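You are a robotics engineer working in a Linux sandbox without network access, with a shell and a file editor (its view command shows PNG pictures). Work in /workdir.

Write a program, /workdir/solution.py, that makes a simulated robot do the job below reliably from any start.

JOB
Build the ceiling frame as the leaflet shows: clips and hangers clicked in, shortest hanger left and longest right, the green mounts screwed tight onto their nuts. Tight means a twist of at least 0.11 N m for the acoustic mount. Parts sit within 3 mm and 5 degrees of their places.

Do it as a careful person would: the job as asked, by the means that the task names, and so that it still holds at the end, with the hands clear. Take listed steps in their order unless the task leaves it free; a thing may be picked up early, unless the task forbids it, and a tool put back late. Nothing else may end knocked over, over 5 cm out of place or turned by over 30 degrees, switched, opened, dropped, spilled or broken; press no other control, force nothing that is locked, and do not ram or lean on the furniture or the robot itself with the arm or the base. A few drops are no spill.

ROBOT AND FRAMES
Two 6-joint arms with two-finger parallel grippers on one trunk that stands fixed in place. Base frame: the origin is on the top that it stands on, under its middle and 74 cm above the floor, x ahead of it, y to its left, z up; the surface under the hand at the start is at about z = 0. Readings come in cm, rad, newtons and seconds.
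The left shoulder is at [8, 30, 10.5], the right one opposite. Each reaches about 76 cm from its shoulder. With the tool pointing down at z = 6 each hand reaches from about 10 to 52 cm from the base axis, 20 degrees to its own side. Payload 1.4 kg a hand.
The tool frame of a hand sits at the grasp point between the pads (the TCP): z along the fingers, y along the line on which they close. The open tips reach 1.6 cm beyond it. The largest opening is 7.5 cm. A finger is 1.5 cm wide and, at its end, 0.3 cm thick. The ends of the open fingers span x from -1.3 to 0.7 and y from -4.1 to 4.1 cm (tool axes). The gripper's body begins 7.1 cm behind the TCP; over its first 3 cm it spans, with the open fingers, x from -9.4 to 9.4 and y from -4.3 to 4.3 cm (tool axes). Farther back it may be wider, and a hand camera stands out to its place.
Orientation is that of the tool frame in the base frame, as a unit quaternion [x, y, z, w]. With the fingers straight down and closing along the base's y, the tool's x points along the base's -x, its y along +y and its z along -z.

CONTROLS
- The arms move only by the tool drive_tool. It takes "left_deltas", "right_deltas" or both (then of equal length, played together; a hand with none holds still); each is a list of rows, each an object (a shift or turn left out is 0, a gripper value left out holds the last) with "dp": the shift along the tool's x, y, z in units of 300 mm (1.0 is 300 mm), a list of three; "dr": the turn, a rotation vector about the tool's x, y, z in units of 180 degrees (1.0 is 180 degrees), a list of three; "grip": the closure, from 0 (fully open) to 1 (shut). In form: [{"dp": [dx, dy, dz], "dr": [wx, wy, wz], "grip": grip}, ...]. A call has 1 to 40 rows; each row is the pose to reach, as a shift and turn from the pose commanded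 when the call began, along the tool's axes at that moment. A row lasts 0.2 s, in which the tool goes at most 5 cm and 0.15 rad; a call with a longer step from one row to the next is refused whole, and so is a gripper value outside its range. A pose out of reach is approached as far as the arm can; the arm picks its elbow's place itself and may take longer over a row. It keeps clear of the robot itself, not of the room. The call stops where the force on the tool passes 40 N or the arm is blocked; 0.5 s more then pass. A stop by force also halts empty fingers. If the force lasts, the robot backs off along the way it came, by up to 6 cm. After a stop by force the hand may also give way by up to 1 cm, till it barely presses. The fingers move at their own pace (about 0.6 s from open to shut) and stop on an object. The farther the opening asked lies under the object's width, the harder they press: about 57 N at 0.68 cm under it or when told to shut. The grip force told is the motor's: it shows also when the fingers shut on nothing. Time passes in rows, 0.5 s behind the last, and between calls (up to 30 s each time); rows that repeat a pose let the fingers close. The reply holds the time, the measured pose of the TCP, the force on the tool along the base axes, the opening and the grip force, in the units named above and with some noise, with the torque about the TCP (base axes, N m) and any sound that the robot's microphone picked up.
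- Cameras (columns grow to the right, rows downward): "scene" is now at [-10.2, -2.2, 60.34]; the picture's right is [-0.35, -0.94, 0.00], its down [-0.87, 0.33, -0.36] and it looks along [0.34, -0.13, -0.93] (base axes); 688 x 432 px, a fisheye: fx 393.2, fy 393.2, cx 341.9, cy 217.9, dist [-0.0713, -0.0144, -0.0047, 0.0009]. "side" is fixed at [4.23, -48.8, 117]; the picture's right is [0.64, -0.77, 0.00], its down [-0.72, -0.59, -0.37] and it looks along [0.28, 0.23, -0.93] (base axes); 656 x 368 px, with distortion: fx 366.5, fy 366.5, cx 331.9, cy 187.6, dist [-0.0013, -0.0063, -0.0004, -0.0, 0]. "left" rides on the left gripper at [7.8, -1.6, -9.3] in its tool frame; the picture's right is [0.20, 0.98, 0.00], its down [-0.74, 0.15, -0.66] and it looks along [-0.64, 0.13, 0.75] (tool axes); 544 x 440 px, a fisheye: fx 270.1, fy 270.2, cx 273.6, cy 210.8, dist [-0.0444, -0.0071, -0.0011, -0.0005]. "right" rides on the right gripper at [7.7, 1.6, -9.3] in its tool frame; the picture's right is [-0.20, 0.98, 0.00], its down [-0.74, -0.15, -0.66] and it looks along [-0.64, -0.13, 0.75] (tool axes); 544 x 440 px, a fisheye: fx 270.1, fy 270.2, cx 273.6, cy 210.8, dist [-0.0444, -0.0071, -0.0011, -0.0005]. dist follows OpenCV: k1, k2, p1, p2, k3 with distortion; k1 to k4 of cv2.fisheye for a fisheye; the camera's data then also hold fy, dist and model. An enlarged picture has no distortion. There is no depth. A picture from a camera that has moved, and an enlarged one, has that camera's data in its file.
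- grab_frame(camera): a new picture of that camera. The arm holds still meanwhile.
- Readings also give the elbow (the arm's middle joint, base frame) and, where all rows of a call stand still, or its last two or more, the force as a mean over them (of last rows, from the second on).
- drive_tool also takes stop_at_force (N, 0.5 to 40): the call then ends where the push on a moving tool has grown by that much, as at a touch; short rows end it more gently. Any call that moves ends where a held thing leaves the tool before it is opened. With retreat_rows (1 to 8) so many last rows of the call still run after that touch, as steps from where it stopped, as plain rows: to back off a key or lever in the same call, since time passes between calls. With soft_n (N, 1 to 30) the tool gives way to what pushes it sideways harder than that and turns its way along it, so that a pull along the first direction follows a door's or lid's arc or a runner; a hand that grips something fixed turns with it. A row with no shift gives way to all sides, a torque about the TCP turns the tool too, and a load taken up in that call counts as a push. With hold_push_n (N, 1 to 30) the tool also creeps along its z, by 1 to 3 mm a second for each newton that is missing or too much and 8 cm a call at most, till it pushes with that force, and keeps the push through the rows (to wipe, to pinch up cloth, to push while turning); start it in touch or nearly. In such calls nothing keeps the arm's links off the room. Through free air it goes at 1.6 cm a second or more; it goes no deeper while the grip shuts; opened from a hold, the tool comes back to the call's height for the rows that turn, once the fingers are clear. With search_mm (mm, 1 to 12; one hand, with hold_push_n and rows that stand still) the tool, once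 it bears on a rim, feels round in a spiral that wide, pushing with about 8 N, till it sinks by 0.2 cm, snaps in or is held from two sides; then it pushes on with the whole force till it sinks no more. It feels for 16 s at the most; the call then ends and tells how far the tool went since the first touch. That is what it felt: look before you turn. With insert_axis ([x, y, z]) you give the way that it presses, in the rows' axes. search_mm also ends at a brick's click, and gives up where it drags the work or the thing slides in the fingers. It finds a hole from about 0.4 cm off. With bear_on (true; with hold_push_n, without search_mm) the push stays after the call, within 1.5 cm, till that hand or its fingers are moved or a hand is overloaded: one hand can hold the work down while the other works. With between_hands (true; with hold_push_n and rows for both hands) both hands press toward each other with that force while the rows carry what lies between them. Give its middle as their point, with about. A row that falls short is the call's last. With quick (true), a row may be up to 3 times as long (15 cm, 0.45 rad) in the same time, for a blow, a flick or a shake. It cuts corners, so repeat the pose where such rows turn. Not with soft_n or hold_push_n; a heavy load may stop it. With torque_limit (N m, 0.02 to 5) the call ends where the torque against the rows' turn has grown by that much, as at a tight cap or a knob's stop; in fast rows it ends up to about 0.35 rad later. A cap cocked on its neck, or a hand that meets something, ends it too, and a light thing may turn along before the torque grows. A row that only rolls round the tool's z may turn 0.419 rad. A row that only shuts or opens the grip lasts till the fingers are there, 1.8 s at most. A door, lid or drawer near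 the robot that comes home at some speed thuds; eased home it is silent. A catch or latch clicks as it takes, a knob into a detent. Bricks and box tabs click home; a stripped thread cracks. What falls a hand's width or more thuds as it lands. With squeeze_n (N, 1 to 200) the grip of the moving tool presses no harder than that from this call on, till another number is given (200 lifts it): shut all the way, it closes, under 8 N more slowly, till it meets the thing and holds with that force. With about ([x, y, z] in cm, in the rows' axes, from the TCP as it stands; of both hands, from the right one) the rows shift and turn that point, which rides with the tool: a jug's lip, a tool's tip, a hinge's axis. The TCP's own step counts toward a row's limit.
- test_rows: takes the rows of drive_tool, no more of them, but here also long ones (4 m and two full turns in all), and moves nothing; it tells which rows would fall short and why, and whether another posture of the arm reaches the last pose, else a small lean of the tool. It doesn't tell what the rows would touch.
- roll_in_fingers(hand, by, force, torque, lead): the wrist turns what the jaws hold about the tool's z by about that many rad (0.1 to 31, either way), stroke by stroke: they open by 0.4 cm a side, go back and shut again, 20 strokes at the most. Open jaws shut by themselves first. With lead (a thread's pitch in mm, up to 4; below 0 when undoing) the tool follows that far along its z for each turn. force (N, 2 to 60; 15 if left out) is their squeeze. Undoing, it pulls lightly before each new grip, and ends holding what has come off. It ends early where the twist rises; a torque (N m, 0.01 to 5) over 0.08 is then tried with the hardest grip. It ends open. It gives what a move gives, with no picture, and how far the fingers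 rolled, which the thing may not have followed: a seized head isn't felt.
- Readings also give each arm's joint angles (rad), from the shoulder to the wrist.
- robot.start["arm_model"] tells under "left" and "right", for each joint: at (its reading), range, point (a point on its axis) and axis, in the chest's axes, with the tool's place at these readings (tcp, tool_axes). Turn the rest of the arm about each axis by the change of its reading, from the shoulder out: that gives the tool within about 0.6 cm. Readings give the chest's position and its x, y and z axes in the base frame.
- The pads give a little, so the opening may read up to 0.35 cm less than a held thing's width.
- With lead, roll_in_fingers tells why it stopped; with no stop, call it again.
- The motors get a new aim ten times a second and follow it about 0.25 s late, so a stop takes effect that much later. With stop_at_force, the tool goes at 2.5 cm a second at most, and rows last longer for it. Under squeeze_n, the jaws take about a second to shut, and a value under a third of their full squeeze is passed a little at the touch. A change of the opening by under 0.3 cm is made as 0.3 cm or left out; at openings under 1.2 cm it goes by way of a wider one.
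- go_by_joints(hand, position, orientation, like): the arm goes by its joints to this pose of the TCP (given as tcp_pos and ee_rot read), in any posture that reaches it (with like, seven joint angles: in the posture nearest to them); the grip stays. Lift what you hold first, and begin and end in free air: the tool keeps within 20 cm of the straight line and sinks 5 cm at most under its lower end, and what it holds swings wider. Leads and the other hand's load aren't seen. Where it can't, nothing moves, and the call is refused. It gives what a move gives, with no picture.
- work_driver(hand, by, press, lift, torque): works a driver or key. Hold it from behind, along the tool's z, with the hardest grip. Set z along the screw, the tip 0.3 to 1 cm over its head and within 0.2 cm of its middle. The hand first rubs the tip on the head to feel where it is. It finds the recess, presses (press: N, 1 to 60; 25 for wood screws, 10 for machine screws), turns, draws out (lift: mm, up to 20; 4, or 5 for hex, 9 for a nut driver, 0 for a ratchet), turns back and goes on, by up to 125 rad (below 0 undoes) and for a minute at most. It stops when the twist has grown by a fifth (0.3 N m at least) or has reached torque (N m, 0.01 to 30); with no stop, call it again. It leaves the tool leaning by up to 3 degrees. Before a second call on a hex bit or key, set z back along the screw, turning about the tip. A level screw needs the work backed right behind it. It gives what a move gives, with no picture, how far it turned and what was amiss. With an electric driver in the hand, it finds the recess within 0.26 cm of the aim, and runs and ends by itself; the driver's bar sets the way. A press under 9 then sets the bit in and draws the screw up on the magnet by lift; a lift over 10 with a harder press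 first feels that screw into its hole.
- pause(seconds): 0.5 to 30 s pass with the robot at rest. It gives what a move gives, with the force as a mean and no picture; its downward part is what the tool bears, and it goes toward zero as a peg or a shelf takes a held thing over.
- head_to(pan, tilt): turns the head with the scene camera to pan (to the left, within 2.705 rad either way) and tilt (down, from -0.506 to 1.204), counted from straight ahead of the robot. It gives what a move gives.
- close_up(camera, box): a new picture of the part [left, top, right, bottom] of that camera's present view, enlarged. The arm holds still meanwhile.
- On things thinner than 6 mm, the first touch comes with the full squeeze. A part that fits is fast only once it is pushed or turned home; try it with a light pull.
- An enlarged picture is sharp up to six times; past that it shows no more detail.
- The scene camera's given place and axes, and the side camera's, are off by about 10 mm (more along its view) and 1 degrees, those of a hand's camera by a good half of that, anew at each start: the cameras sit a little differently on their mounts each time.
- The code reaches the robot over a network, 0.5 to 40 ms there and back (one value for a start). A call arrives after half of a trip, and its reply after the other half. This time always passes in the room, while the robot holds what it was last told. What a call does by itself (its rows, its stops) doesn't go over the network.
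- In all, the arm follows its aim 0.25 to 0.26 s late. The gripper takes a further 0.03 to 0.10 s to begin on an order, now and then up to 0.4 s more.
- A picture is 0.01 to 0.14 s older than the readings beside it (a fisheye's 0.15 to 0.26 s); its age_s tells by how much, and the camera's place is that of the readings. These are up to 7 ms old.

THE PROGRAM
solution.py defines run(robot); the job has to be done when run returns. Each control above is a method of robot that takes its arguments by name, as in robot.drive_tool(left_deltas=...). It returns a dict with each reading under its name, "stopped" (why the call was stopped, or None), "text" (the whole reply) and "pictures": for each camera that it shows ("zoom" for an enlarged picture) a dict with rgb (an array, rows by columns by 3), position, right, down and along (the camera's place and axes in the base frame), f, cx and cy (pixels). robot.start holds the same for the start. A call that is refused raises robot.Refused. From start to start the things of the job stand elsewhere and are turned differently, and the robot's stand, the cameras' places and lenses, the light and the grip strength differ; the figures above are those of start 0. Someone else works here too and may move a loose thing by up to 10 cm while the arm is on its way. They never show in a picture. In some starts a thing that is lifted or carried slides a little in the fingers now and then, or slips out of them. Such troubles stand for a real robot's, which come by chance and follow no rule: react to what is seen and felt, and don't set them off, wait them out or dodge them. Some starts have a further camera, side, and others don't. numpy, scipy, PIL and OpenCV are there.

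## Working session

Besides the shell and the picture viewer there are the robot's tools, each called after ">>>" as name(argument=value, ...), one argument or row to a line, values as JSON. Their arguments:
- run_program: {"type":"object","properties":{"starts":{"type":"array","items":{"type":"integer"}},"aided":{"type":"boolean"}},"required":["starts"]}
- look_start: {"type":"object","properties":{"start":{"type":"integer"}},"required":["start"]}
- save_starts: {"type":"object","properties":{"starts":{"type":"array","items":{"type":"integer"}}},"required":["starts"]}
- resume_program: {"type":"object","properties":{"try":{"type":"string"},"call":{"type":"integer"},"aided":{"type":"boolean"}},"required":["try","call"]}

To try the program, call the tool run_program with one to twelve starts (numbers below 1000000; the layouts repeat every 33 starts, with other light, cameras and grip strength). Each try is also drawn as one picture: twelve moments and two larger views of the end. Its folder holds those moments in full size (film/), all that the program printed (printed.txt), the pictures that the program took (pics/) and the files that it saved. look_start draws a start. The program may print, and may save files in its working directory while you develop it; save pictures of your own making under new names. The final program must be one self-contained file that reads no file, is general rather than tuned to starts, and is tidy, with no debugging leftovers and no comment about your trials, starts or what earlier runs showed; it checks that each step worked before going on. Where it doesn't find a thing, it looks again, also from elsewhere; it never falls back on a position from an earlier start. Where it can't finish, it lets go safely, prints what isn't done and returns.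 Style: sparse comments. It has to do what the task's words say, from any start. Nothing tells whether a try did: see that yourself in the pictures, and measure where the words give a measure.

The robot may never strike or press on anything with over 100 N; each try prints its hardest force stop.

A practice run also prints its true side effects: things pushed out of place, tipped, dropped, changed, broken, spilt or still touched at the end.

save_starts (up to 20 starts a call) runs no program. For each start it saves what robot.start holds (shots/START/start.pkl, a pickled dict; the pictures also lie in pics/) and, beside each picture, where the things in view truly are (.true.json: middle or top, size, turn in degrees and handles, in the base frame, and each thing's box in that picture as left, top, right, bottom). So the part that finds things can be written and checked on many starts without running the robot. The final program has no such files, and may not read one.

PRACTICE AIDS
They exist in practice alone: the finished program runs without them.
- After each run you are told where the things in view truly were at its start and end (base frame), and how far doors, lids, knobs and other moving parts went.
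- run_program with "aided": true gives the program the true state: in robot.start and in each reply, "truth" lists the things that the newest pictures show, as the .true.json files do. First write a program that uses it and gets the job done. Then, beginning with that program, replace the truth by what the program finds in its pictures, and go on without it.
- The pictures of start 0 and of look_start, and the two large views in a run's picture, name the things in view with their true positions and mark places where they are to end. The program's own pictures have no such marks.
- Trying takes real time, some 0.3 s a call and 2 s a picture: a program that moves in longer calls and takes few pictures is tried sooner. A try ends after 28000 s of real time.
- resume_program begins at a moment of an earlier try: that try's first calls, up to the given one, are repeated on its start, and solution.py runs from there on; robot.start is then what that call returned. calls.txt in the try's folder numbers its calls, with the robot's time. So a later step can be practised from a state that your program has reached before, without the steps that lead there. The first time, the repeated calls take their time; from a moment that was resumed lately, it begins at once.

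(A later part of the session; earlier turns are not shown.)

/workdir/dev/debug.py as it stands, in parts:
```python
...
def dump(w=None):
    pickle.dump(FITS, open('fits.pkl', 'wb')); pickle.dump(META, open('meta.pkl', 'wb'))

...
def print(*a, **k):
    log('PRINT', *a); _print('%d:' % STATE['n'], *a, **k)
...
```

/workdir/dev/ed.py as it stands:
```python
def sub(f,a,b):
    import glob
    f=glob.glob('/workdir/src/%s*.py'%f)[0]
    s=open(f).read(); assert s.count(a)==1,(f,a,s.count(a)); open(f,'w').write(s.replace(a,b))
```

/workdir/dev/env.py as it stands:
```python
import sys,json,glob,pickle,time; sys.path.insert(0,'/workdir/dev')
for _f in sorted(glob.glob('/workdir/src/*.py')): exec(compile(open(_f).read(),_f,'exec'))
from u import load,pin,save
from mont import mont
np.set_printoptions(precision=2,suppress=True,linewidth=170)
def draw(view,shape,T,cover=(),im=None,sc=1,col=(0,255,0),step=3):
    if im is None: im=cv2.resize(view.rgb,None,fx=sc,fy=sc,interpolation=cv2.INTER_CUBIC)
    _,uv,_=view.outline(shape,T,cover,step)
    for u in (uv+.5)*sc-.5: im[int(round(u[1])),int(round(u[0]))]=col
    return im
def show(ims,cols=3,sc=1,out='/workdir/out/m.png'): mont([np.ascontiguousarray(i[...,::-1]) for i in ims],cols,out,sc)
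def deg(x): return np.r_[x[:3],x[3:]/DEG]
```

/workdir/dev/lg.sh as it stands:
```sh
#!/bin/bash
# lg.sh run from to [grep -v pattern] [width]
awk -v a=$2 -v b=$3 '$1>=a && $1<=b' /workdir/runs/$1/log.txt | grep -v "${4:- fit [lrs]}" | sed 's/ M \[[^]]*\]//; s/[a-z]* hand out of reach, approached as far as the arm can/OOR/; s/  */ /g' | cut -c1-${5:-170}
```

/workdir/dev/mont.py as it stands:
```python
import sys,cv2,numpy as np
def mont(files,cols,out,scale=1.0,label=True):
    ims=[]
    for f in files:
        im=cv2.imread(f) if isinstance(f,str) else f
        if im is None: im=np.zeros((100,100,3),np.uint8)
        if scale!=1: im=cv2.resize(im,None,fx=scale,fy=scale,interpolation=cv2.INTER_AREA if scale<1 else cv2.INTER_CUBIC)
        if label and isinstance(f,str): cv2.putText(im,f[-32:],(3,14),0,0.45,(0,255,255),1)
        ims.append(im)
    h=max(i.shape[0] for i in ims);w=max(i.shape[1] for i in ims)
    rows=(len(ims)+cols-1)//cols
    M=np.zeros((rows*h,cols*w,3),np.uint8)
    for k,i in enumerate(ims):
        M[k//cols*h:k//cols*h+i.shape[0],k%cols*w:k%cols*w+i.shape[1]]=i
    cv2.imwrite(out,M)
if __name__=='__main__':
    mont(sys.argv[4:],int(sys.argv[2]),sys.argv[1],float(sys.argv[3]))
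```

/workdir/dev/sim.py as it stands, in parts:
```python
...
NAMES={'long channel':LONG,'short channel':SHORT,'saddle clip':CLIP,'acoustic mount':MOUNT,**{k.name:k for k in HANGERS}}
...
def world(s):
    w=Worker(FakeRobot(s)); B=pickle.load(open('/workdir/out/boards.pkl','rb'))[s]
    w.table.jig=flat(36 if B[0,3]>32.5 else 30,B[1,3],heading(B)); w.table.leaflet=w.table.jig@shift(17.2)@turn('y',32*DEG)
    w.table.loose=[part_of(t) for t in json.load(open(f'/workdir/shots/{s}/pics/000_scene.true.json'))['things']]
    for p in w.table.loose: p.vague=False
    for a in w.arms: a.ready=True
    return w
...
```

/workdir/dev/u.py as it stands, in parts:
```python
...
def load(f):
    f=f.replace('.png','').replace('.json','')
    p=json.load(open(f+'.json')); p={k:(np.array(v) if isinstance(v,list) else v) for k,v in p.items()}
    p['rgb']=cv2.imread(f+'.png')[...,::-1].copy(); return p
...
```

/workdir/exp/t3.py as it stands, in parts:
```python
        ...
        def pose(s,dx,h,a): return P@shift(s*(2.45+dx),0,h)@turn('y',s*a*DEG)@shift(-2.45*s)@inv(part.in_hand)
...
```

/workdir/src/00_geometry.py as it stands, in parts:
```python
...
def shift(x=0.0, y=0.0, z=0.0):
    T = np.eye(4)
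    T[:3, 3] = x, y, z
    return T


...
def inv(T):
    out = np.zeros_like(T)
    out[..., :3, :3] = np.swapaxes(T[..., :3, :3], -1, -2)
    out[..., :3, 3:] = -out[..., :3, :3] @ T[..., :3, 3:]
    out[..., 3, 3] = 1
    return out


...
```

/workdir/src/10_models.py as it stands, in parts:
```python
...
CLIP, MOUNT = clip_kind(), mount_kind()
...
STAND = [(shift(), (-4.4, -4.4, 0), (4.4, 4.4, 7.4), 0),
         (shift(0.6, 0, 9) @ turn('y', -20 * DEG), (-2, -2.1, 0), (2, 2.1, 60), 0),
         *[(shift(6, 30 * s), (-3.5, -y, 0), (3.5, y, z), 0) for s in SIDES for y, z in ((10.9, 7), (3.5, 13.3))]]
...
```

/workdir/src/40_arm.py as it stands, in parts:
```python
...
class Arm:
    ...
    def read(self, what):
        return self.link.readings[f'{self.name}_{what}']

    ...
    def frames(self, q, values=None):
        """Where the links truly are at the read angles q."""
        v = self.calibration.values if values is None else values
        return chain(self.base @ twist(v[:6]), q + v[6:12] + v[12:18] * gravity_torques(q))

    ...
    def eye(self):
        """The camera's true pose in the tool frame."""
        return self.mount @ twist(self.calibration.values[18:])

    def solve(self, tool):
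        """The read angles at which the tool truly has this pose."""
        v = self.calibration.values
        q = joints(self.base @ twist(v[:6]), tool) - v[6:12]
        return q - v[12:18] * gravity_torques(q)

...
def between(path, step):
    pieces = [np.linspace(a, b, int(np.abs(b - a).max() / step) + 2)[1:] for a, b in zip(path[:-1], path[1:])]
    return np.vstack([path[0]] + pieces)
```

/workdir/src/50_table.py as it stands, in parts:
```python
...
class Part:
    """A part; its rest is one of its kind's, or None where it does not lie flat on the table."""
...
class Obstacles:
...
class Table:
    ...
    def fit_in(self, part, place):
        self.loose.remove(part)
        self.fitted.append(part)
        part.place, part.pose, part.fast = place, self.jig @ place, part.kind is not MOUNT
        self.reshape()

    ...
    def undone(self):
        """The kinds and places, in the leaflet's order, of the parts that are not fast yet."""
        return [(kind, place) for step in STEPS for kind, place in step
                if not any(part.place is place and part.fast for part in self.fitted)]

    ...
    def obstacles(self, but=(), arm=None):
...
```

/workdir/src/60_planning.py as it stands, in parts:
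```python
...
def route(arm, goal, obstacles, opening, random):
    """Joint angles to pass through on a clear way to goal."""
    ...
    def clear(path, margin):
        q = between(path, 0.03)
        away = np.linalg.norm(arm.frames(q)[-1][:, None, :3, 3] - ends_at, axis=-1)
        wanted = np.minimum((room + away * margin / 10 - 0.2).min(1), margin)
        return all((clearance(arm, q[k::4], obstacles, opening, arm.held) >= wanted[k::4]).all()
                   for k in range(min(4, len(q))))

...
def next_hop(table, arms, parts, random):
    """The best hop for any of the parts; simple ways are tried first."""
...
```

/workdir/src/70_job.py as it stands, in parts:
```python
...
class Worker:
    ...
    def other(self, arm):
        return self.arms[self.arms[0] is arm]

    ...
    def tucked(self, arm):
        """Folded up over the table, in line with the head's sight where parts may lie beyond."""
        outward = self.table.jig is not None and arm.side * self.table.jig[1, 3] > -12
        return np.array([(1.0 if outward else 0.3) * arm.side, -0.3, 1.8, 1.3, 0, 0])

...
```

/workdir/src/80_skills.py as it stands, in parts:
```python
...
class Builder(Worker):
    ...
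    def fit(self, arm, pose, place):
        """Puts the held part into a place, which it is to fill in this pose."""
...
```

```bash
cd /workdir && cat src/40_arm.py
```

```text
# ---------------------------------------------------------------- the robot

class Link:
    """Passes calls on to the robot and keeps its last readings."""

    def __init__(self, robot):
        self.robot = robot
        self.start = self.readings = robot.start
        self.snaps = 0

    def __call__(self, name, **arguments):
        try:
            reply = getattr(self.robot, name)(**arguments)
        except self.robot.Refused as refusal:
            raise Trouble(f'{name} was refused: {refusal}')
        if 'left_tcp_pos' in reply:
            self.readings = reply
        self.snaps += 'snap' in reply['text']
        return reply

    def picture(self, camera, points, least, most=170):
        """An enlarged picture that takes in points (camera frame), 2 * least to 2 * most pixels wide."""
        lens = self.start['pictures'][camera]
        points = np.array(points, float)
        off = np.linalg.norm(points[:, :2], axis=1, keepdims=True) + 1e-9
        angle = np.arctan2(off, points[:, 2:])
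        size = np.array(lens['rgb'].shape[1::-1])
        uv = points[:, :2] / off * lens['f'] * angle * (1 - 0.05 * angle ** 2) + [lens['cx'], lens['cy']]
        shown = ((uv > 0) & (uv < size)).all(1)
        uv = uv[shown] if shown.any() else uv.clip(0, size)
        low, high = uv.min(0), uv.max(0)
        half = int(np.clip((high - low).max() / 2 + 12, least, most))
        u, v = map(int, np.clip((low + high) / 2, half, size - half))
        reply = self('close_up', camera=camera, box=[u - half, v - half, u + half, v + half])
        return View(reply['pictures']['zoom'])


class Look:
    """A picture, with what is known of where its camera was and of what rides in front of it."""

    def __init__(self, view, calibration, reading, riders=()):
        self.view, self.calibration, self.reading = view, calibration, reading
        self.riders = list(riders)
        self.camera, self.cov = calibration.predict(reading)

    def cover(self, bodies):
        return self.riders + [(shape, inv(self.camera) @ pose, 0.1) for shape, pose in bodies]

    def sees(self, points, bodies=()):
        """Which points are in the picture and not covered."""
        Q = apply(inv(self.camera), points)
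        free = (Q[:, 2] > 1) & self.view.inside(self.view.pixels(Q))
        for other, place, slack in self.cover(bodies):
            free[free] = ~other.hides(inv(place)[:3, 3], apply(inv(place), Q[free]), slack)
        return free

    def greenness(self, points, bodies):
        """The share of green in a 3 cm square of the picture round each point."""
        red, green, blue = np.moveaxis(self.view.log, 2, 0)
        Q, seen, share = apply(inv(self.camera), points), self.sees(points, bodies), np.zeros(len(points))
        u, v = self.view.pixels(Q[seen]).astype(int).T
        share[seen] = cv2.blur(np.float32(green - np.maximum(red, blue) > 0.15),
                               (int(3 * self.view.f / Q[:, 2].mean()),) * 2)[v, u]
        return share

    def find(self, shape, pose, doubt, bodies=(), searches=1):
        prior = inv(self.camera) @ pose
        own = moved(self.cov, inv(prior))
        fit = self.view.locate(shape, prior, doubt + own, self.cover(bodies), searches)
        blame = own @ np.linalg.solve(doubt + own, untwist(inv(prior) @ fit.pose))
        fit.world = self.camera @ fit.pose @ twist(-blame)
        return fit

    def doubt_after(self, fit, doubt):
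        own = moved(self.cov, inv(fit.pose))
        return np.linalg.inv(np.linalg.inv(doubt) + np.linalg.solve(np.eye(6) + fit.information @ own, fit.information))

    def learn(self, fit, pose, doubt):
        A = adjoint(inv(fit.pose))
        information = np.linalg.solve(np.eye(6) + fit.information @ doubt, fit.information)
        self.calibration.add(self.reading, pose @ inv(fit.pose), A.T @ information @ A)
        self.camera, self.cov = self.calibration.predict(self.reading)

    def seen(self, fit):
        """The body's pose as this camera's arm has to aim at it."""
        return self.camera @ fit.pose


class Head:
    def __init__(self, link):
        self.link = link
        sigma = np.r_[1, 1, 1.5, np.full(3, DEG), np.full(3, 0.3), np.full(3, 0.2 * DEG)]
        self.calibration = Calibration(lambda v, given: twist(v[6:]) @ given @ twist(v[:6]),
                                       np.zeros(12), sigma, spread(0.05, 0.05))

    def look_at(self, x, y, half=150):
        tilt = min(1.2, np.arctan2(62, np.hypot(x + 8, y)))
        self.link('head_to', pan=float(np.arctan2(y, x + 8)), tilt=float(tilt))
        view = self.link.picture('scene', [[0, 0, 1]], half, half)
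        self.look = Look(view, self.calibration, view.given)
        return self.look

    def zoom(self, points):
        view = self.link.picture('scene', apply(inv(self.look.camera), points), 40)
        return Look(view, self.calibration, view.given)


class Arm:
    def __init__(self, link, name):
        self.link, self.name = link, name
        self.side = 1 if name == 'left' else -1
        self.base = shift(6, 30 * self.side)
        self.mount = inv(self.read_tool()) @ camera_pose(link.start['pictures'][name])
        self.held = None
        self.ready = False
        self.failed = []
        # base shift and tilt, joint offsets, joint sag per N m, camera shift and turn
        mean = np.r_[0, 0, 0, np.r_[0, -0.6, 0, np.zeros(6), 0, 0.05, 0, 0.5, 1.0, 0] * DEG, np.zeros(6)]
        sigma = np.r_[1.5, 1.5, 0.6, np.r_[0.6, 0.6, 1.5, np.full(6, 2.2), 0.01, 0.06, 0.1, 0.3, 0.5, 0.5] * DEG,
                      0.45, 0.45, 0.9, np.full(3, 0.5 * DEG)]
        self.calibration = Calibration(self.camera_model, mean, sigma, spread(0.12, 0.25))

    def read(self, what):
        return self.link.readings[f'{self.name}_{what}']

    def read_tool(self):
        T = shift(*self.read('tcp_pos'))
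        T[:3, :3] = Rotation.from_quat(self.read('ee_rot')).as_matrix()
        return T

    def q(self):
        return joints(self.base, self.read_tool())

    def frames(self, q, values=None):
        """Where the links truly are at the read angles q."""
        v = self.calibration.values if values is None else values
        return chain(self.base @ twist(v[:6]), q + v[6:12] + v[12:18] * gravity_torques(q))

    def camera_model(self, values, q):
        return self.frames(q, values)[-1] @ self.mount @ twist(values[18:])

    def tool(self):
        return self.frames(self.q())[-1]

    def eye(self):
        """The camera's true pose in the tool frame."""
        return self.mount @ twist(self.calibration.values[18:])

    def solve(self, tool):
        """The read angles at which the tool truly has this pose."""
        v = self.calibration.values
        q = joints(self.base @ twist(v[:6]), tool) - v[6:12]
        return q - v[12:18] * gravity_torques(q)

    def reluctance(self, tools):
        """A price on tool poses like those in which something has gone wrong."""
        return sum(2.0 * (np.abs(tools - tool) < [0.15, 0.15, 0.15, 1.5]).all((-1, -2)) for tool in self.failed)

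    def drive(self, poses, opening=None, origin=None, **options):
        """Plays read poses as rows, counted from origin or else from where the tool is read to be."""
        origin = self.read_tool() if origin is None else origin
        for first in range(0, len(poses), 40):
            steps = untwist(inv(origin) @ poses[first:first + 40])
            rows = [{'dp': (x[:3] / 30).tolist(), 'dr': (x[3:] / np.pi).tolist()} for x in steps]
            if opening is not None:
                rows[0]['grip'] = float(np.clip(1 - opening / 7.5, 0, 1))
            reply = self.link('drive_tool', **{f'{self.name}_deltas': rows}, **options)
            if self.held and self.read('grip_width') < max(0.4 * self.held.width, 0.2):
                raise Lost(self.release())
            if reply['stopped']:
                break
            origin = poses[first:first + 40][-1]
        return reply

    def follow(self, path, step=4.0, opening=None, **options):
        """Moves through read joint angles, step cm a row at most."""
        poses = chain(self.base, between(path, 0.01))[-1]
        distance, angle = gap(poses[:-1], poses[1:])
        run = np.r_[0, np.cumsum(np.maximum(distance / step, angle / min(7.0, 2.5 * step)))]
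        marks = np.linspace(0, run[-1], int(run[-1]) + 2)[1:]
        marks = np.r_[marks[:-1], marks[-1] - 0.3 * marks[0], marks[-1]] if run[-1] > 1 else marks
        q = np.stack([np.interp(marks, run, column) for column in between(path, 0.01).T], 1)
        return self.drive(chain(self.base, q)[-1], opening, **options)

    def go(self, tool, step=1.5, opening=None, **options):
        """Goes straight toward a true pose."""
        here, aim = self.read_tool(), chain(self.base, self.solve(tool))[-1]
        distance, angle = gap(here, aim)
        rows = int(max(distance / step, angle / (3 * step))) + 1
        fractions = np.r_[np.arange(1, rows + 1) / rows, 1]
        return self.drive(here @ twist(np.outer(fractions, untwist(inv(here) @ aim))), opening, **options)

    def reach(self, tool, step=1.5, within=0.1):
        """Goes to a true pose and corrects what the soft joints leave; tells whether it got there."""
        for _ in range(4):
            reply = self.go(tool, step)
            if self.ease() or reply['stopped'] or 'leant on' in reply['text']:
                raise Blocked(f'the {self.name} hand has met something')
            off = np.linalg.norm((self.tool() - tool)[:3, 3] * (1, 1, 0.5))
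            if off < within or 'out of reach' in reply['text']:
                break
        return off < within + 0.15

    def trace(self, tools, opening=None, **options):
        """Plays true poses as rows."""
        return self.drive(chain(self.base, self.solve(np.array(tools)))[-1], opening, **options)

    def push(self, q, before, after):
        """Changes the downward force of the tool, which rests at q, by straining the soft joints."""
        frames = chain(self.base, q)
        levers = [T[:3, 'xyz'.index(axis)] @ np.cross(frames[6][:3, 3] - T[:3, 3], (0, 0, -0.01))
                  for T, axis in zip(frames, JOINT_AXES)]
        forces = np.r_[np.linspace(before, after, int(abs(after - before) / 2) + 2), after]
        poses = chain(self.base, q + np.outer(forces, levers / STIFFNESS))[-1]
        return self.drive(poses[1:], origin=poses[0])

    def ease(self):
        """Takes back a push or pull that the tool is left with; tells whether there was one."""
        force = self.read('wrist_force')[2]
        if abs(force) > 7:
            self.push(self.q(), force, 0)
        return abs(force) > 7

    def feel_down(self, most):
        """Lowers the tool till it no longer follows, and eases off."""
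        top, lag = self.read('tcp_pos')[2], 0
        while lag < 0.7 and top - self.read('tcp_pos')[2] < most:
            before = self.read_tool()
            self.drive(np.array([shift(z=-0.3) @ before] * 2))
            sunk = before[2, 3] - self.read('tcp_pos')[2]
            lag = lag + 0.3 - sunk if sunk < 0.15 else 0
        if lag >= 0.7:
            self.drive(np.array([shift(z=lag) @ self.read_tool()] * 2))

    def feel_round(self, goal):
        """Feels for a hole, pushing straight down."""
        self.drive(np.array([self.read_tool()] * 2), hold_push_n=8, search_mm=4, insert_axis=(-goal[2, :3]).tolist())
        self.ease()

    def release(self):
        part, self.held = self.held, None
        part.pose, part.in_hand = self.tool() @ part.in_hand, None
        return part

    def grip(self, opening, **options):
        self.drive(np.array([self.read_tool()] * 2), opening, **options)
        return self.read('grip_width')

    def look(self, points, least=100):
        """A picture of points, given as the arm would aim at them."""
        view = self.link.picture(self.name, apply(inv(self.tool() @ self.eye()), points), least, 200)
        riders = [(finger_shape(self.read('grip_width')), inv(self.eye()), 0.08),
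                  (Shape([box(-9.4, 1, -6, 6, -9, -6.3)]), inv(self.eye()), 0)]
        return Look(view, self.calibration, joints(self.base, view.given @ inv(self.mount)), riders)

    def has_in_view(self, part):
        camera = self.tool() @ self.eye()
        x, y, z = apply(inv(camera), part.corners()).T
        sight = camera[:3, 3] - part.middle()
        steep = np.linalg.norm(sight) < 1.5 * sight[2]
        return steep and ((np.abs(x) < 0.9 * z) & (y > -0.8 * z) & (y < 0.15 * z)).all()

    def find_fingers(self, earlier):
        """Measures the camera's place on the hand; it counts once two pictures agree."""
        view = self.link.picture(self.name, apply(inv(self.mount), [(0, 4, 2), (0, -4, 2), (0, 0, -2)]), 110)
        prior = spread((0.45, 0.45, 0.9), 0.5)
        fit = view.locate(finger_shape(self.read('grip_width')), inv(self.mount), moved(prior, self.mount), (), 4)
        if fit.score > 0.3:
            for other in earlier:
                if gap(fit.pose, other)[0] < 0.08:
                    A = adjoint(inv(fit.pose))
                    mean = (untwist(inv(fit.pose @ self.mount)) + untwist(inv(other @ self.mount))) / 2
                    self.calibration.fix(slice(18, 24), mean, np.linalg.inv(prior) + A.T @ fit.information @ A)
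                    return True
            earlier.append(fit.pose)
        return False

    def balls(self, q, opening, held=None):
        """Middles and radii of balls that fill the arm from its elbow on, and what it holds."""
        frames = self.frames(q)
        hand = hand_balls(opening, self.side)
        if held:
            hand = np.vstack([hand, held.balls_in_hand()])
        middles = [apply(frames[2], np.linspace(0, LINKS[2][:3, 3], 5)), apply(frames[4], [(0, 0, 0), (-6, 0, 0)]),
                   apply(frames[-1], hand[:, :3])]
        return np.concatenate(middles, -2), np.r_[np.full(6, 4.5), 3.8, hand[:, 3]]

    def silhouette(self):
        frames = self.frames(self.q())
        solids = Shape([cylinder(6, 0, 16, 8)]).placed(self.base)
        for i, length in ((1, 26.4), (2, 25.2), (3, 7.4), (5, 17)):
            solids += Shape([cylinder(5.5, -4, length + 2, 8)]).placed(frames[i])
        return Shape(solids + Shape([box(0, 10, -3.5, 3.5, -14, -8)]).placed(frames[6]))


def between(path, step):
    pieces = [np.linspace(a, b, int(np.abs(b - a).max() / step) + 2)[1:] for a, b in zip(path[:-1], path[1:])]
    return np.vstack([path[0]] + pieces)
```

```bash
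cd /workdir && dev/lg.sh 051_start210 2144 2300 ' \. drive' 150 | grep -v 'search_by\|survey\|CHANGES\|KNOWN\|HOP none\|Setback\|frame' | head -90; ls dev
```

```text
2144 4238.0 > pick left mount 
2146 4247.4 fit left pic 2146 mount s 0.45 0.45 n 13 p 3 sur 0.6 [-0.21 0.15 0.01 -0.01 0.13 0.08]
2146 4247.4 fit left pic 2146 mount s 0.44 0.44 n 13 p 2 sur 0.3 [-0.25 0.12 0.03 -0.02 0.13 0.69]
2146 4247.4 ! trouble in pick the mount is gone
2159 4270.9 EXAM mount around [16. 9. 1.] score 0.48 at [15.6 8.8 1.8] tilt 180 []
2160 4279.5 HOP snatch mount left [52.3 29.4 1.5] lean 40 to [52. 29.8 3.3] lean 40 w 3.2 rough spot cost 3.5
2160 4279.5 > pick left mount 
2162 4288.6 fit left pic 2162 mount s 0.84 0.84 n 25 p 15 sur 1.2 [ 0.28 0.02 0.14 -0.07 0.21 -0.53]
2162 4288.6 fit left pic 2162 mount s 0.82 0.82 n 26 p 15 sur 0.8 [ 0.44 0. 0.09 -0.15 0.09 -2.21]
2162 4288.6 ! trouble in pick the mount is gone
2173 4300.6 EXAM mount around [16. 9. 1.] score 0.47 at [15.6 8.8 1.9] tilt 180 []
2174 4309.5 HOP snatch mount left [52.3 29.4 1.5] lean 39 to [51.6 29.3 3.7] lean 39 w 3.2 rough spot cost 4.0
2174 4309.5 > pick left mount 
2176 4321.5 fit left pic 2176 mount s 0.74 0.74 n 25 p 12 sur 0.8 [-0.18 -0.03 0.06 -0.27 -0.09 1.06]
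2176 4321.5 fit left pic 2176 mount s 0.75 0.75 n 25 p 12 sur 0.8 [-0.2 -0.03 0.06 -0.2 0.14 4.77]
2176 4321.5 ! trouble in pick the mount is gone
2188 4340.2 EXAM mount around [-31. -22. 2.] score -0.68 at [-33.3 -25.7 1.1] tilt 61 []
2196 4353.6 EXAM mount around [16. 9. 1.] score 0.46 at [15.5 8.8 1.9] tilt 179 []
2197 4362.3 HOP snatch mount left [52.2 29.4 1.5] lean 38 to [51.7 29.2 3.6] lean 38 w 3.2 rough spot cost 3.6
2197 4362.3 > pick left mount 
2199 4375.9 fit left pic 2199 mount s 0.77 0.77 n 32 p 17 sur 1.1 [-0.11 -0.1 0.13 -0.23 -0.02 -0.5 ]
2199 4375.9 fit left pic 2199 mount s 0.80 0.80 n 30 p 16 sur 1.2 [-0.12 -0.1 0.14 -0.22 -0.07 -4.87]
2199 4375.9 ! trouble in pick the mount is gone
2210 4391.9 EXAM mount around [16. 9. 1.] score 0.47 at [15.6 8.8 1.8] tilt 179 []
2211 4400.3 HOP snatch mount left [52.3 29.4 1.5] lean 40 to [52.1 30. 3.5] lean 40 w 3.2 rough spot cost 4.7
2211 4400.3 > pick left mount 
2213 4408.5 fit left pic 2213 mount s 0.67 0.67 n 75 p 31 sur 1.1 [ 0.06 -0.12 0.13 -0.32 -0.04 -0.36]
2213 4408.5 fit left pic 2213 mount s 0.66 0.66 n 76 p 31 sur 1.1 [ 0.07 -0.11 0.13 -0.33 0. -1.46]
2215 4410.4 fit left pic 2215 mount s 0.69 0.69 n 59 p 26 sur 1.0 [-0.1 -0.21 0.03 0.3 -0.08 1.79]
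2215 4410.4 fit left pic 2215 mount s 0.68 0.68 n 62 p 26 sur 1.0 [-0.13 -0.22 0.02 0.35 0.14 -6.29]
2215 4410.4 ! trouble in pick the mount is gone
2226 4423.2 EXAM mount around [16. 9. 1.] score 0.48 at [15.7 8.8 1.8] tilt 180 []
2227 4431.5 HOP snatch mount left [52.3 29.4 1.5] lean 42 to [51.7 29.2 3.5] lean 42 w 3.2 rough spot cost 5.1
2227 4431.5 > pick left mount 
2229 4442.7 fit left pic 2229 mount s 0.68 0.68 n 28 p 12 sur 0.8 [ 0.05 0.03 0.1 0.11 0.16 -0.03]
2229 4442.7 fit left pic 2229 mount s 0.74 0.74 n 28 p 14 sur 1.2 [ 0.09 0.05 0.11 0.24 0.06 -6.3 ]
2229 4442.7 ! trouble in pick the mount is gone
2241 4457.8 EXAM mount around [-31. -22. 2.] score -0.83 at [-33.5 -25.2 0.2] tilt 56 []
2249 4476.1 EXAM mount around [16. 9. 1.] score 0.31 at [15.6 9. 1.7] tilt 179 []
2257 4496.0 EXAM mount around [ 2. -16. 4.] score 0.07 at [ 6.8 -11.1 5.8] tilt 63 []
2258 4505.7 HOP snatch mount left [52.3 29.6 1.5] lean 29 to [51.8 29.6 3.5] lean 29 w 3.2 rough spot cost 4.2
2258 4505.7 > pick left mount 
2260 4516.9 fit left pic 2260 mount s 0.82 0.82 n 46 p 26 sur 0.6 [ 0.04 -0.18 0.01 0.17 0.2 0.38]
2260 4516.9 fit left pic 2260 mount s 0.82 0.82 n 46 p 26 sur 0.4 [ 0.05 -0.19 0.01 0.17 0.18 0.86]
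2260 4516.9 ! trouble in pick the mount is gone
2271 4532.9 EXAM mount around [-31. -22. 2.] score -0.62 at [-33.5 -25.7 0.8] tilt 57 []
2279 4546.3 EXAM mount around [16. 9. 1.] score 0.47 at [15.6 8.8 1.9] tilt 179 []
2280 4554.4 HOP snatch mount left [52.3 29.4 1.5] lean 32 to [51.8 30. 3.9] lean 32 w 3.2 rough spot cost 5.5
2280 4554.4 > pick left mount 
2282 4562.7 fit left pic 2282 mount s 0.67 0.67 n 77 p 32 sur 0.5 [ 0.12 -0.14 0. 0. 0.09 0.24]
2282 4562.7 fit left pic 2282 mount s 0.67 0.67 n 77 p 33 sur 0.2 [ 0.12 -0.14 0. 0.01 0.11 0.95]
2284 4564.6 fit left pic 2284 mount s 0.69 0.69 n 56 p 25 sur 0.3 [ 0.02 -0.02 -0.02 0.05 0.12 -0.32]
2284 4564.6 fit left pic 2284 mount s 0.71 0.71 n 55 p 25 sur 0.3 [ 0.02 -0.03 -0.02 0.05 0.12 -1.46]
2284 4564.6 ! trouble in pick the mount is gone
2296 4578.7 EXAM mount around [ 2. -16. 4.] score 0.04 at [ 6.7 -10.9 5.1] tilt 62 []
bench.py
bench2.py
bench3.py
build.py
cad.py
cad_board.py
cad_board2.py
cad_clip2.py
cad_f.py
cad_f2.py
cad_f3.py
cad_parts.py
cal1.py
cal2.py
cal3.py
cmp.py
debug.py
drops.py
ed.py
ends.py
env.py
fits.py
geo0.py
gone.sh
leaf.py
lg.sh
mon.sh
mont.py
rect_f.py
refit.py
sim.py
t_chg.py
t_diff.py
t_exam.py
t_fall.py
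t_hand.py
t_looks.py
t_obj.py
t_odd.py
t_plan.py
t_seam.py
t_snatch.py
t_spot.py
t_survey.py
t_truth.py
t_why.py
u.py
unused.py
```

```bash
cd /workdir && python3 -c "
import cv2,numpy as np
ims=[cv2.resize(cv2.imread('runs/051_start210/p%d.jpg'%n),(400,400)) for n in (2146,2162,2213,2215)]
cv2.imwrite('out/m.png',np.hstack(ims))"; grep -n "def locate" -A48 src/20_vision.py; grep -n "LEAFLET" src/10_models.py
```

```text
168:    def locate(self, shape, prior, cov, cover=(), searches=2):
169-        starts = [prior] + [self.search(shape, prior, cov, cover, seed) for seed in range(searches)]
170-        fits = [self.fit(shape, prior, cov, cover, start) for start in starts]
171-        return max(fits, key=lambda fit: fit.score - 0.002 * fit.surprise ** 2)
172-
173-
174-class Fit:
175-    """How well the picture bears out all edge points (score), the plain ones, and the telltale ones (proof)."""
176-
177-    def __init__(self, pose, information, count=0, score=0.0, plain=0.0, proof=0.0, surprise=0.0):
178-        self.pose, self.information, self.count = pose, information, count
179-        self.score, self.plain, self.proof, self.surprise = score, plain, proof, surprise
180-        self.world = None
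181-
182-
183-def camera_pose(picture):
184-    U, _, V = np.linalg.svd(np.stack([picture['right'], picture['down'], picture['along']], 1))
185-    T = shift(*picture['position'])
186-    T[:3, :3] = U @ V
187-    return T
188-
189-
190-def slopes(image):
191-    return [cv2.Sobel(image, cv2.CV_32F, d, 1 - d) / 4 for d in (1, 0)]
192-
193-
194-def sector_of(angle):
195-    return np.round(angle / np.pi * 12).astype(int) % 12
196-
197-
198-def edge_distances(cells, angle, size):
199-    """For each of twelve directions, the distance from each cell to an edge that runs so."""
200-    layers = []
201-    for k in range(12):
202-        near = np.abs((angle - k * np.pi / 12 + np.pi / 2) % np.pi - np.pi / 2) < 14 * DEG
203-        empty = np.ones(size, 'u1')
204-        empty[tuple(cells[near].T)] = 0
205-        layers.append(np.minimum(cv2.distanceTransform(empty, cv2.DIST_L2, 3), 99))
206-    return np.array(layers)
207-
208-
209-class Scan:
210-    """Slides the outlines of bodies, as seen from above, over a picture of the table."""
211-    CELL = 0.25
212-
213-    def __init__(self, view, camera, area):
214-        self.view, self.camera = view, camera
215-        self.corner = np.array(area[::2], float)
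216-        self.size = ((np.array(area[1::2]) - self.corner) / self.CELL).astype(int)
193:LEAFLET = Shape([box(0, 0.3, -21.15, 21.15, 0, 30.2)])
```

View /workdir/out/m.png

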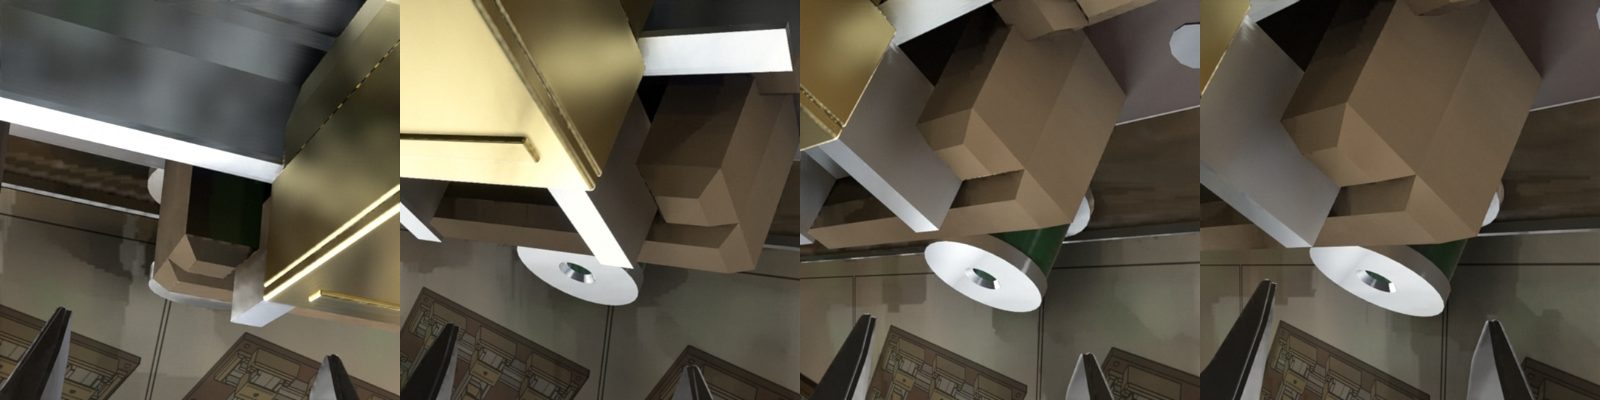

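```bash
cd /workdir && cp -r src /tmp/src_bak8 && python3 - <<'E'
import sys; sys.path.insert(0,'dev')
from ed import sub
sub('80', "if fit.score < 0.31 or fit.count < 60 or fit.proof", "if fit.score < 0.31 or fit.score * fit.count < 18 or fit.proof")
E
cat dev/t_plan.py; cat dev/sim.py; dev/lg.sh 051_start207 580 592 ' fit ' 200
```

```text
exec(open('/workdir/dev/sim.py').read())
def own(arm,T): return off_body(arm,arm.solve(T))
for s in map(int,sys.argv[1:]):
    w=world(s); t=w.table; t0=time.time(); out=[]; turns=[]
    for a in w.arms: a.q=lambda a=a:w.tucked(a)
    while t.undone():
        kind,place=t.undone()[0]
        cands=[p for p in t.loose if p.kind is kind]
        if not cands: break
        h=next_hop(t,w.arms,cands,w.random)
        if not h:
            p=cands[0]; out.append('FAIL(%s %s)'%(kind.name,p.middle()[:2].round())); t.fit_in(p,place); p.fast=True; continue
        seq=''; part=h.part
        for _ in range(6):
            T=h.pose@h.grasp.pose; o=own(h.arm,h.part.pose@h.grasp.pose)
            seq+='%s%d'%(h.arm.name[0].upper(),np.arccos(-T[2,2])/DEG+.5)+'r'*h.grasp.rough+'o'*(h.grasp.price>0 and not h.grasp.rough)+('!%.1f'%o)*bool(o<2.5)
            a=h.arm; a.q=lambda a=a:w.tucked(a); P=h.part.pose@h.grasp.pose; ob=t.obstacles(arm=w.other(a))
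            op=opening_for(a,[P,P@shift(z=-1),P@BACK],h.grasp.width,t.obstacles([part]))
            if not route(a,a.solve(P@BACK),ob,op,w.random): seq+='[noway]'
            e=min(a.solve(P)[2],a.solve(T)[2]); seq+=('(e%.2f)'%e)*bool(e<.6)
            a.q=lambda a=a,P=P:a.solve(shift(z=4)@P); a.held=part; part.in_hand=inv(h.grasp.pose); ob=t.obstacles(arm=w.other(a))
            if not route(a,a.solve(shift(z=2)@T@shift(z=-1) if h.place is None else shift(z=kind.entry+1.5)@T),ob,h.grasp.width,w.random): seq+='[nocarry]'
            a.held=part.in_hand=None; a.q=lambda a=a:w.tucked(a)
            if h.place is not None: break
            h.part.rest,h.part.pose=h.rest,h.pose; h=next_hop(t,w.arms,[h.part],w.random)
            if h is None: break
        if h is None or h.place is None: out.append('LOST '+kind.name+seq); t.fit_in(part,place); part.fast=True; continue
        if len(seq)>3: out.append(kind.name[0]+kind.name.split()[-1][0]+':'+seq)
        t.fit_in(h.part,h.place); part.fast=True
    for k,place in STEPS[-1]:
        for p in [p for p in t.fitted if p.kind is MOUNT]: t.fitted.remove(p)
        for _,o in STEPS[-1]:
            if o is not place: p=Part(MOUNT,None,t.jig@o); t.fitted.append(p)
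        turns.append(max(6*len(turning_range(a,t.jig@place,t.obstacles())) for a in w.arms))
    print(s,int(t.jig[1,3]),' '.join(out),turns,'%.0fs'%(time.time()-t0),flush=True)
exec(open('/workdir/dev/env.py').read())
class FakeRobot:
    class Refused(Exception): pass
    def __init__(self,s): self.start=pickle.load(open(f'/workdir/shots/{s}/start.pkl','rb'))
NAMES={'long channel':LONG,'short channel':SHORT,'saddle clip':CLIP,'acoustic mount':MOUNT,**{k.name:k for k in HANGERS}}
def part_of(t):
    k=NAMES[t['name']]; rest=k.rests[0]
    return Part(k,rest,flat(*t['centre'][:2],t['yaw']*DEG)@rest)
def world(s):
    w=Worker(FakeRobot(s)); B=pickle.load(open('/workdir/out/boards.pkl','rb'))[s]
    w.table.jig=flat(36 if B[0,3]>32.5 else 30,B[1,3],heading(B)); w.table.leaflet=w.table.jig@shift(17.2)@turn('y',32*DEG)
    w.table.loose=[part_of(t) for t in json.load(open(f'/workdir/shots/{s}/pics/000_scene.true.json'))['things']]
    for p in w.table.loose: p.vague=False
    for a in w.arms: a.ready=True
    return w
def resume(folder,n):
    import os; os.chdir('/tmp'); g=globals()
    if 'restore' not in g: exec(open('/workdir/dev/debug.py').read(),g)
    class R(FakeRobot):
        def pause(self,seconds): return {**self.start,'text':'','stopped':None}
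    return restore(R(0),folder,n)
 581 869.0 . drive r 5 [ 50.53 -70.15 5.27] F [-3.9 2.8 -0.9] w 7.49 0.1 
 583 870.8 . drive r 4 [ 51.09 -70.74 4.13] F [ 2.4 -2.2 1. ] w 7.49 0.1 
 584 871.7 . drive r 2 [ 51. -70.84 3.98] F [-3.5 3.1 -1.1] w 7.49 0.0 
 585 873.4 . drive r 2 {'squeeze_n': 200} [ 51.06 -70.89 3.97] F [ 1.6 -0.7 1.8] w 5.3 56.4 
 586 874.9 . drive r 5 [ 51.04 -70.76 7.85] F [-2.5 2.5 -0.3] w 5.3 56.1 
 588 876.2 HOP clip right [ 52.9 -70.4 1.5] lean 36 to [42.9 -6.7 4.9] lean 36 w 5.4 PLACE cost 3.7
 589 879.8 . drive r 9 [ 55.89 -50.5 31.39] F [-2.7 1. -3.6] w 5.3 56.5 
 589 879.8 PRINT INJECTED clip [ 20. -33. 30.]
 590 881.1 . drive r 4 [ 58.07 -34.64 31.96] F [ 3.5 -0.5 2.9] w 7.49 0.0 heard: thud, thud, thud
 591 882.1 . drive r 2 [ 58.11 -34.51 31.96] F [ 1. -0.6 2.1] w 7.49 0.0 heard: thud, thud
```

```bash
cd /workdir && cat dev/env.py | head -20; cat > dev/t_carry.py <<'E'
exec(open('/workdir/dev/sim.py').read())
out=[]
for s in map(int,sys.argv[1:]):
    w=world(s); t=w.table; rng=np.random.default_rng(1)
    for a in w.arms: a.q=lambda a=a:w.tucked(a)
    while t.undone():
        kind,place=t.undone()[0]
        cands=[p for p in t.loose if p.kind is kind]
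        if not cands: break
        h=next_hop(t,w.arms,cands,w.random); part=h.part
        for _ in range(6):
            T=h.pose@h.grasp.pose; a=h.arm; P=h.part.pose@h.grasp.pose
            a.q=lambda a=a,P=P:a.solve(shift(z=4)@P); a.held=part; part.in_hand=inv(h.grasp.pose); ob=t.obstacles(arm=w.other(a))
            goal=a.solve(shift(z=2)@T@shift(z=-1) if h.place is None else shift(z=kind.entry+1.5)@T)
            out.append((s,a.side,a.q(),goal,ob.back,ob.half,h.grasp.width,part.in_hand,kind.name))
            a.held=part.in_hand=None; a.q=lambda a=a:w.tucked(a)
            if h.place is not None: break
            h.part.rest,h.part.pose=h.rest,h.pose; h=next_hop(t,w.arms,[h.part],w.random)
        t.fit_in(h.part,h.place); part.fast=True
pickle.dump(out,open('/workdir/out/carries_%s.pkl'%sys.argv[1],'wb'))
E
(python3 dev/t_carry.py 0 1 2 3 4 5 6 7 8 9 & python3 dev/t_carry.py 10 11 12 13 14 15 16 17 18 19 & wait) 2>&1 | tail -5
cat > dev/t_carry2.py <<'E'
exec(open('/workdir/dev/sim.py').read())
import glob
H=[];L=[];t0=time.time();rng=np.random.default_rng(0);M=[]
w=world(0)
for f in sorted(glob.glob('/workdir/out/carries_*.pkl')):
  for s,side,q,goal,back,half,width,in_hand,name in pickle.load(open(f,'rb')):
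    a=w.arms[side<0]; a.q=lambda q=q:q; ob=Obstacles(STAND); ob.back,ob.half=back,half
    p=Part(NAMES.get(name) or {k.name:k for k in (LONG,SHORT,CLIP,MOUNT)}[name],None,np.eye(4)); p.in_hand=in_hand; a.held=p
    path=route(a,goal,ob,width,rng)
    P=a.frames(between(path,0.02))[-1][:,:3,3]; d=np.linalg.norm(np.diff(P,axis=0),axis=1)
    H.append(P[:,2].max()); L.append(d.sum()); M.append((P[1:,2]@d)/d.sum())
print(len(H),'top',np.percentile(H,[25,50,75,90,97,100]).round(1),'mean',np.percentile(M,[25,50,75,90,97,100]).round(1),'len',np.mean(L).round(1),'%.2f s each'%((time.time()-t0)/len(H)))
E
python3 dev/t_carry2.py
```

```text
import sys,json,glob,pickle,time; sys.path.insert(0,'/workdir/dev')
for _f in sorted(glob.glob('/workdir/src/*.py')): exec(compile(open(_f).read(),_f,'exec'))
from u import load,pin,save
from mont import mont
np.set_printoptions(precision=2,suppress=True,linewidth=170)
def draw(view,shape,T,cover=(),im=None,sc=1,col=(0,255,0),step=3):
    if im is None: im=cv2.resize(view.rgb,None,fx=sc,fy=sc,interpolation=cv2.INTER_CUBIC)
    _,uv,_=view.outline(shape,T,cover,step)
    for u in (uv+.5)*sc-.5: im[int(round(u[1])),int(round(u[0]))]=col
    return im
def show(ims,cols=3,sc=1,out='/workdir/out/m.png'): mont([np.ascontiguousarray(i[...,::-1]) for i in ims],cols,out,sc)
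def deg(x): return np.r_[x[:3],x[3:]/DEG]
466 top [10.4 11.7 16.9 20.7 24.8 36.9] mean [ 9.3 10.2 13.9 16.8 19.5 28.1] len 42.1 0.20 s each
```

```bash
cd /workdir && python3 - <<'E'
import sys; sys.path.insert(0,'dev')
from ed import sub
sub('60', """        for path in sorted(paths, key=lambda path: np.abs(np.diff(path, axis=0)).sum()):
            if clear(path, margin):
                return path
""", """        heights = arm.frames(np.array(paths))[-1][..., 2, 3].sum(1)
        for i in np.argsort(np.abs(np.diff(paths, axis=1)).sum((1, 2)) + (0.1 if arm.held else 0) * heights):
            if clear(paths[i], margin):
                return paths[i]
""")
E
python3 dev/t_carry2.py
```

```text
466 top [10.  11.1 16.2 20.3 24.  31.7] mean [ 8.9  9.8 13.6 16.2 19.  24.6] len 41.5 0.26 s each
```

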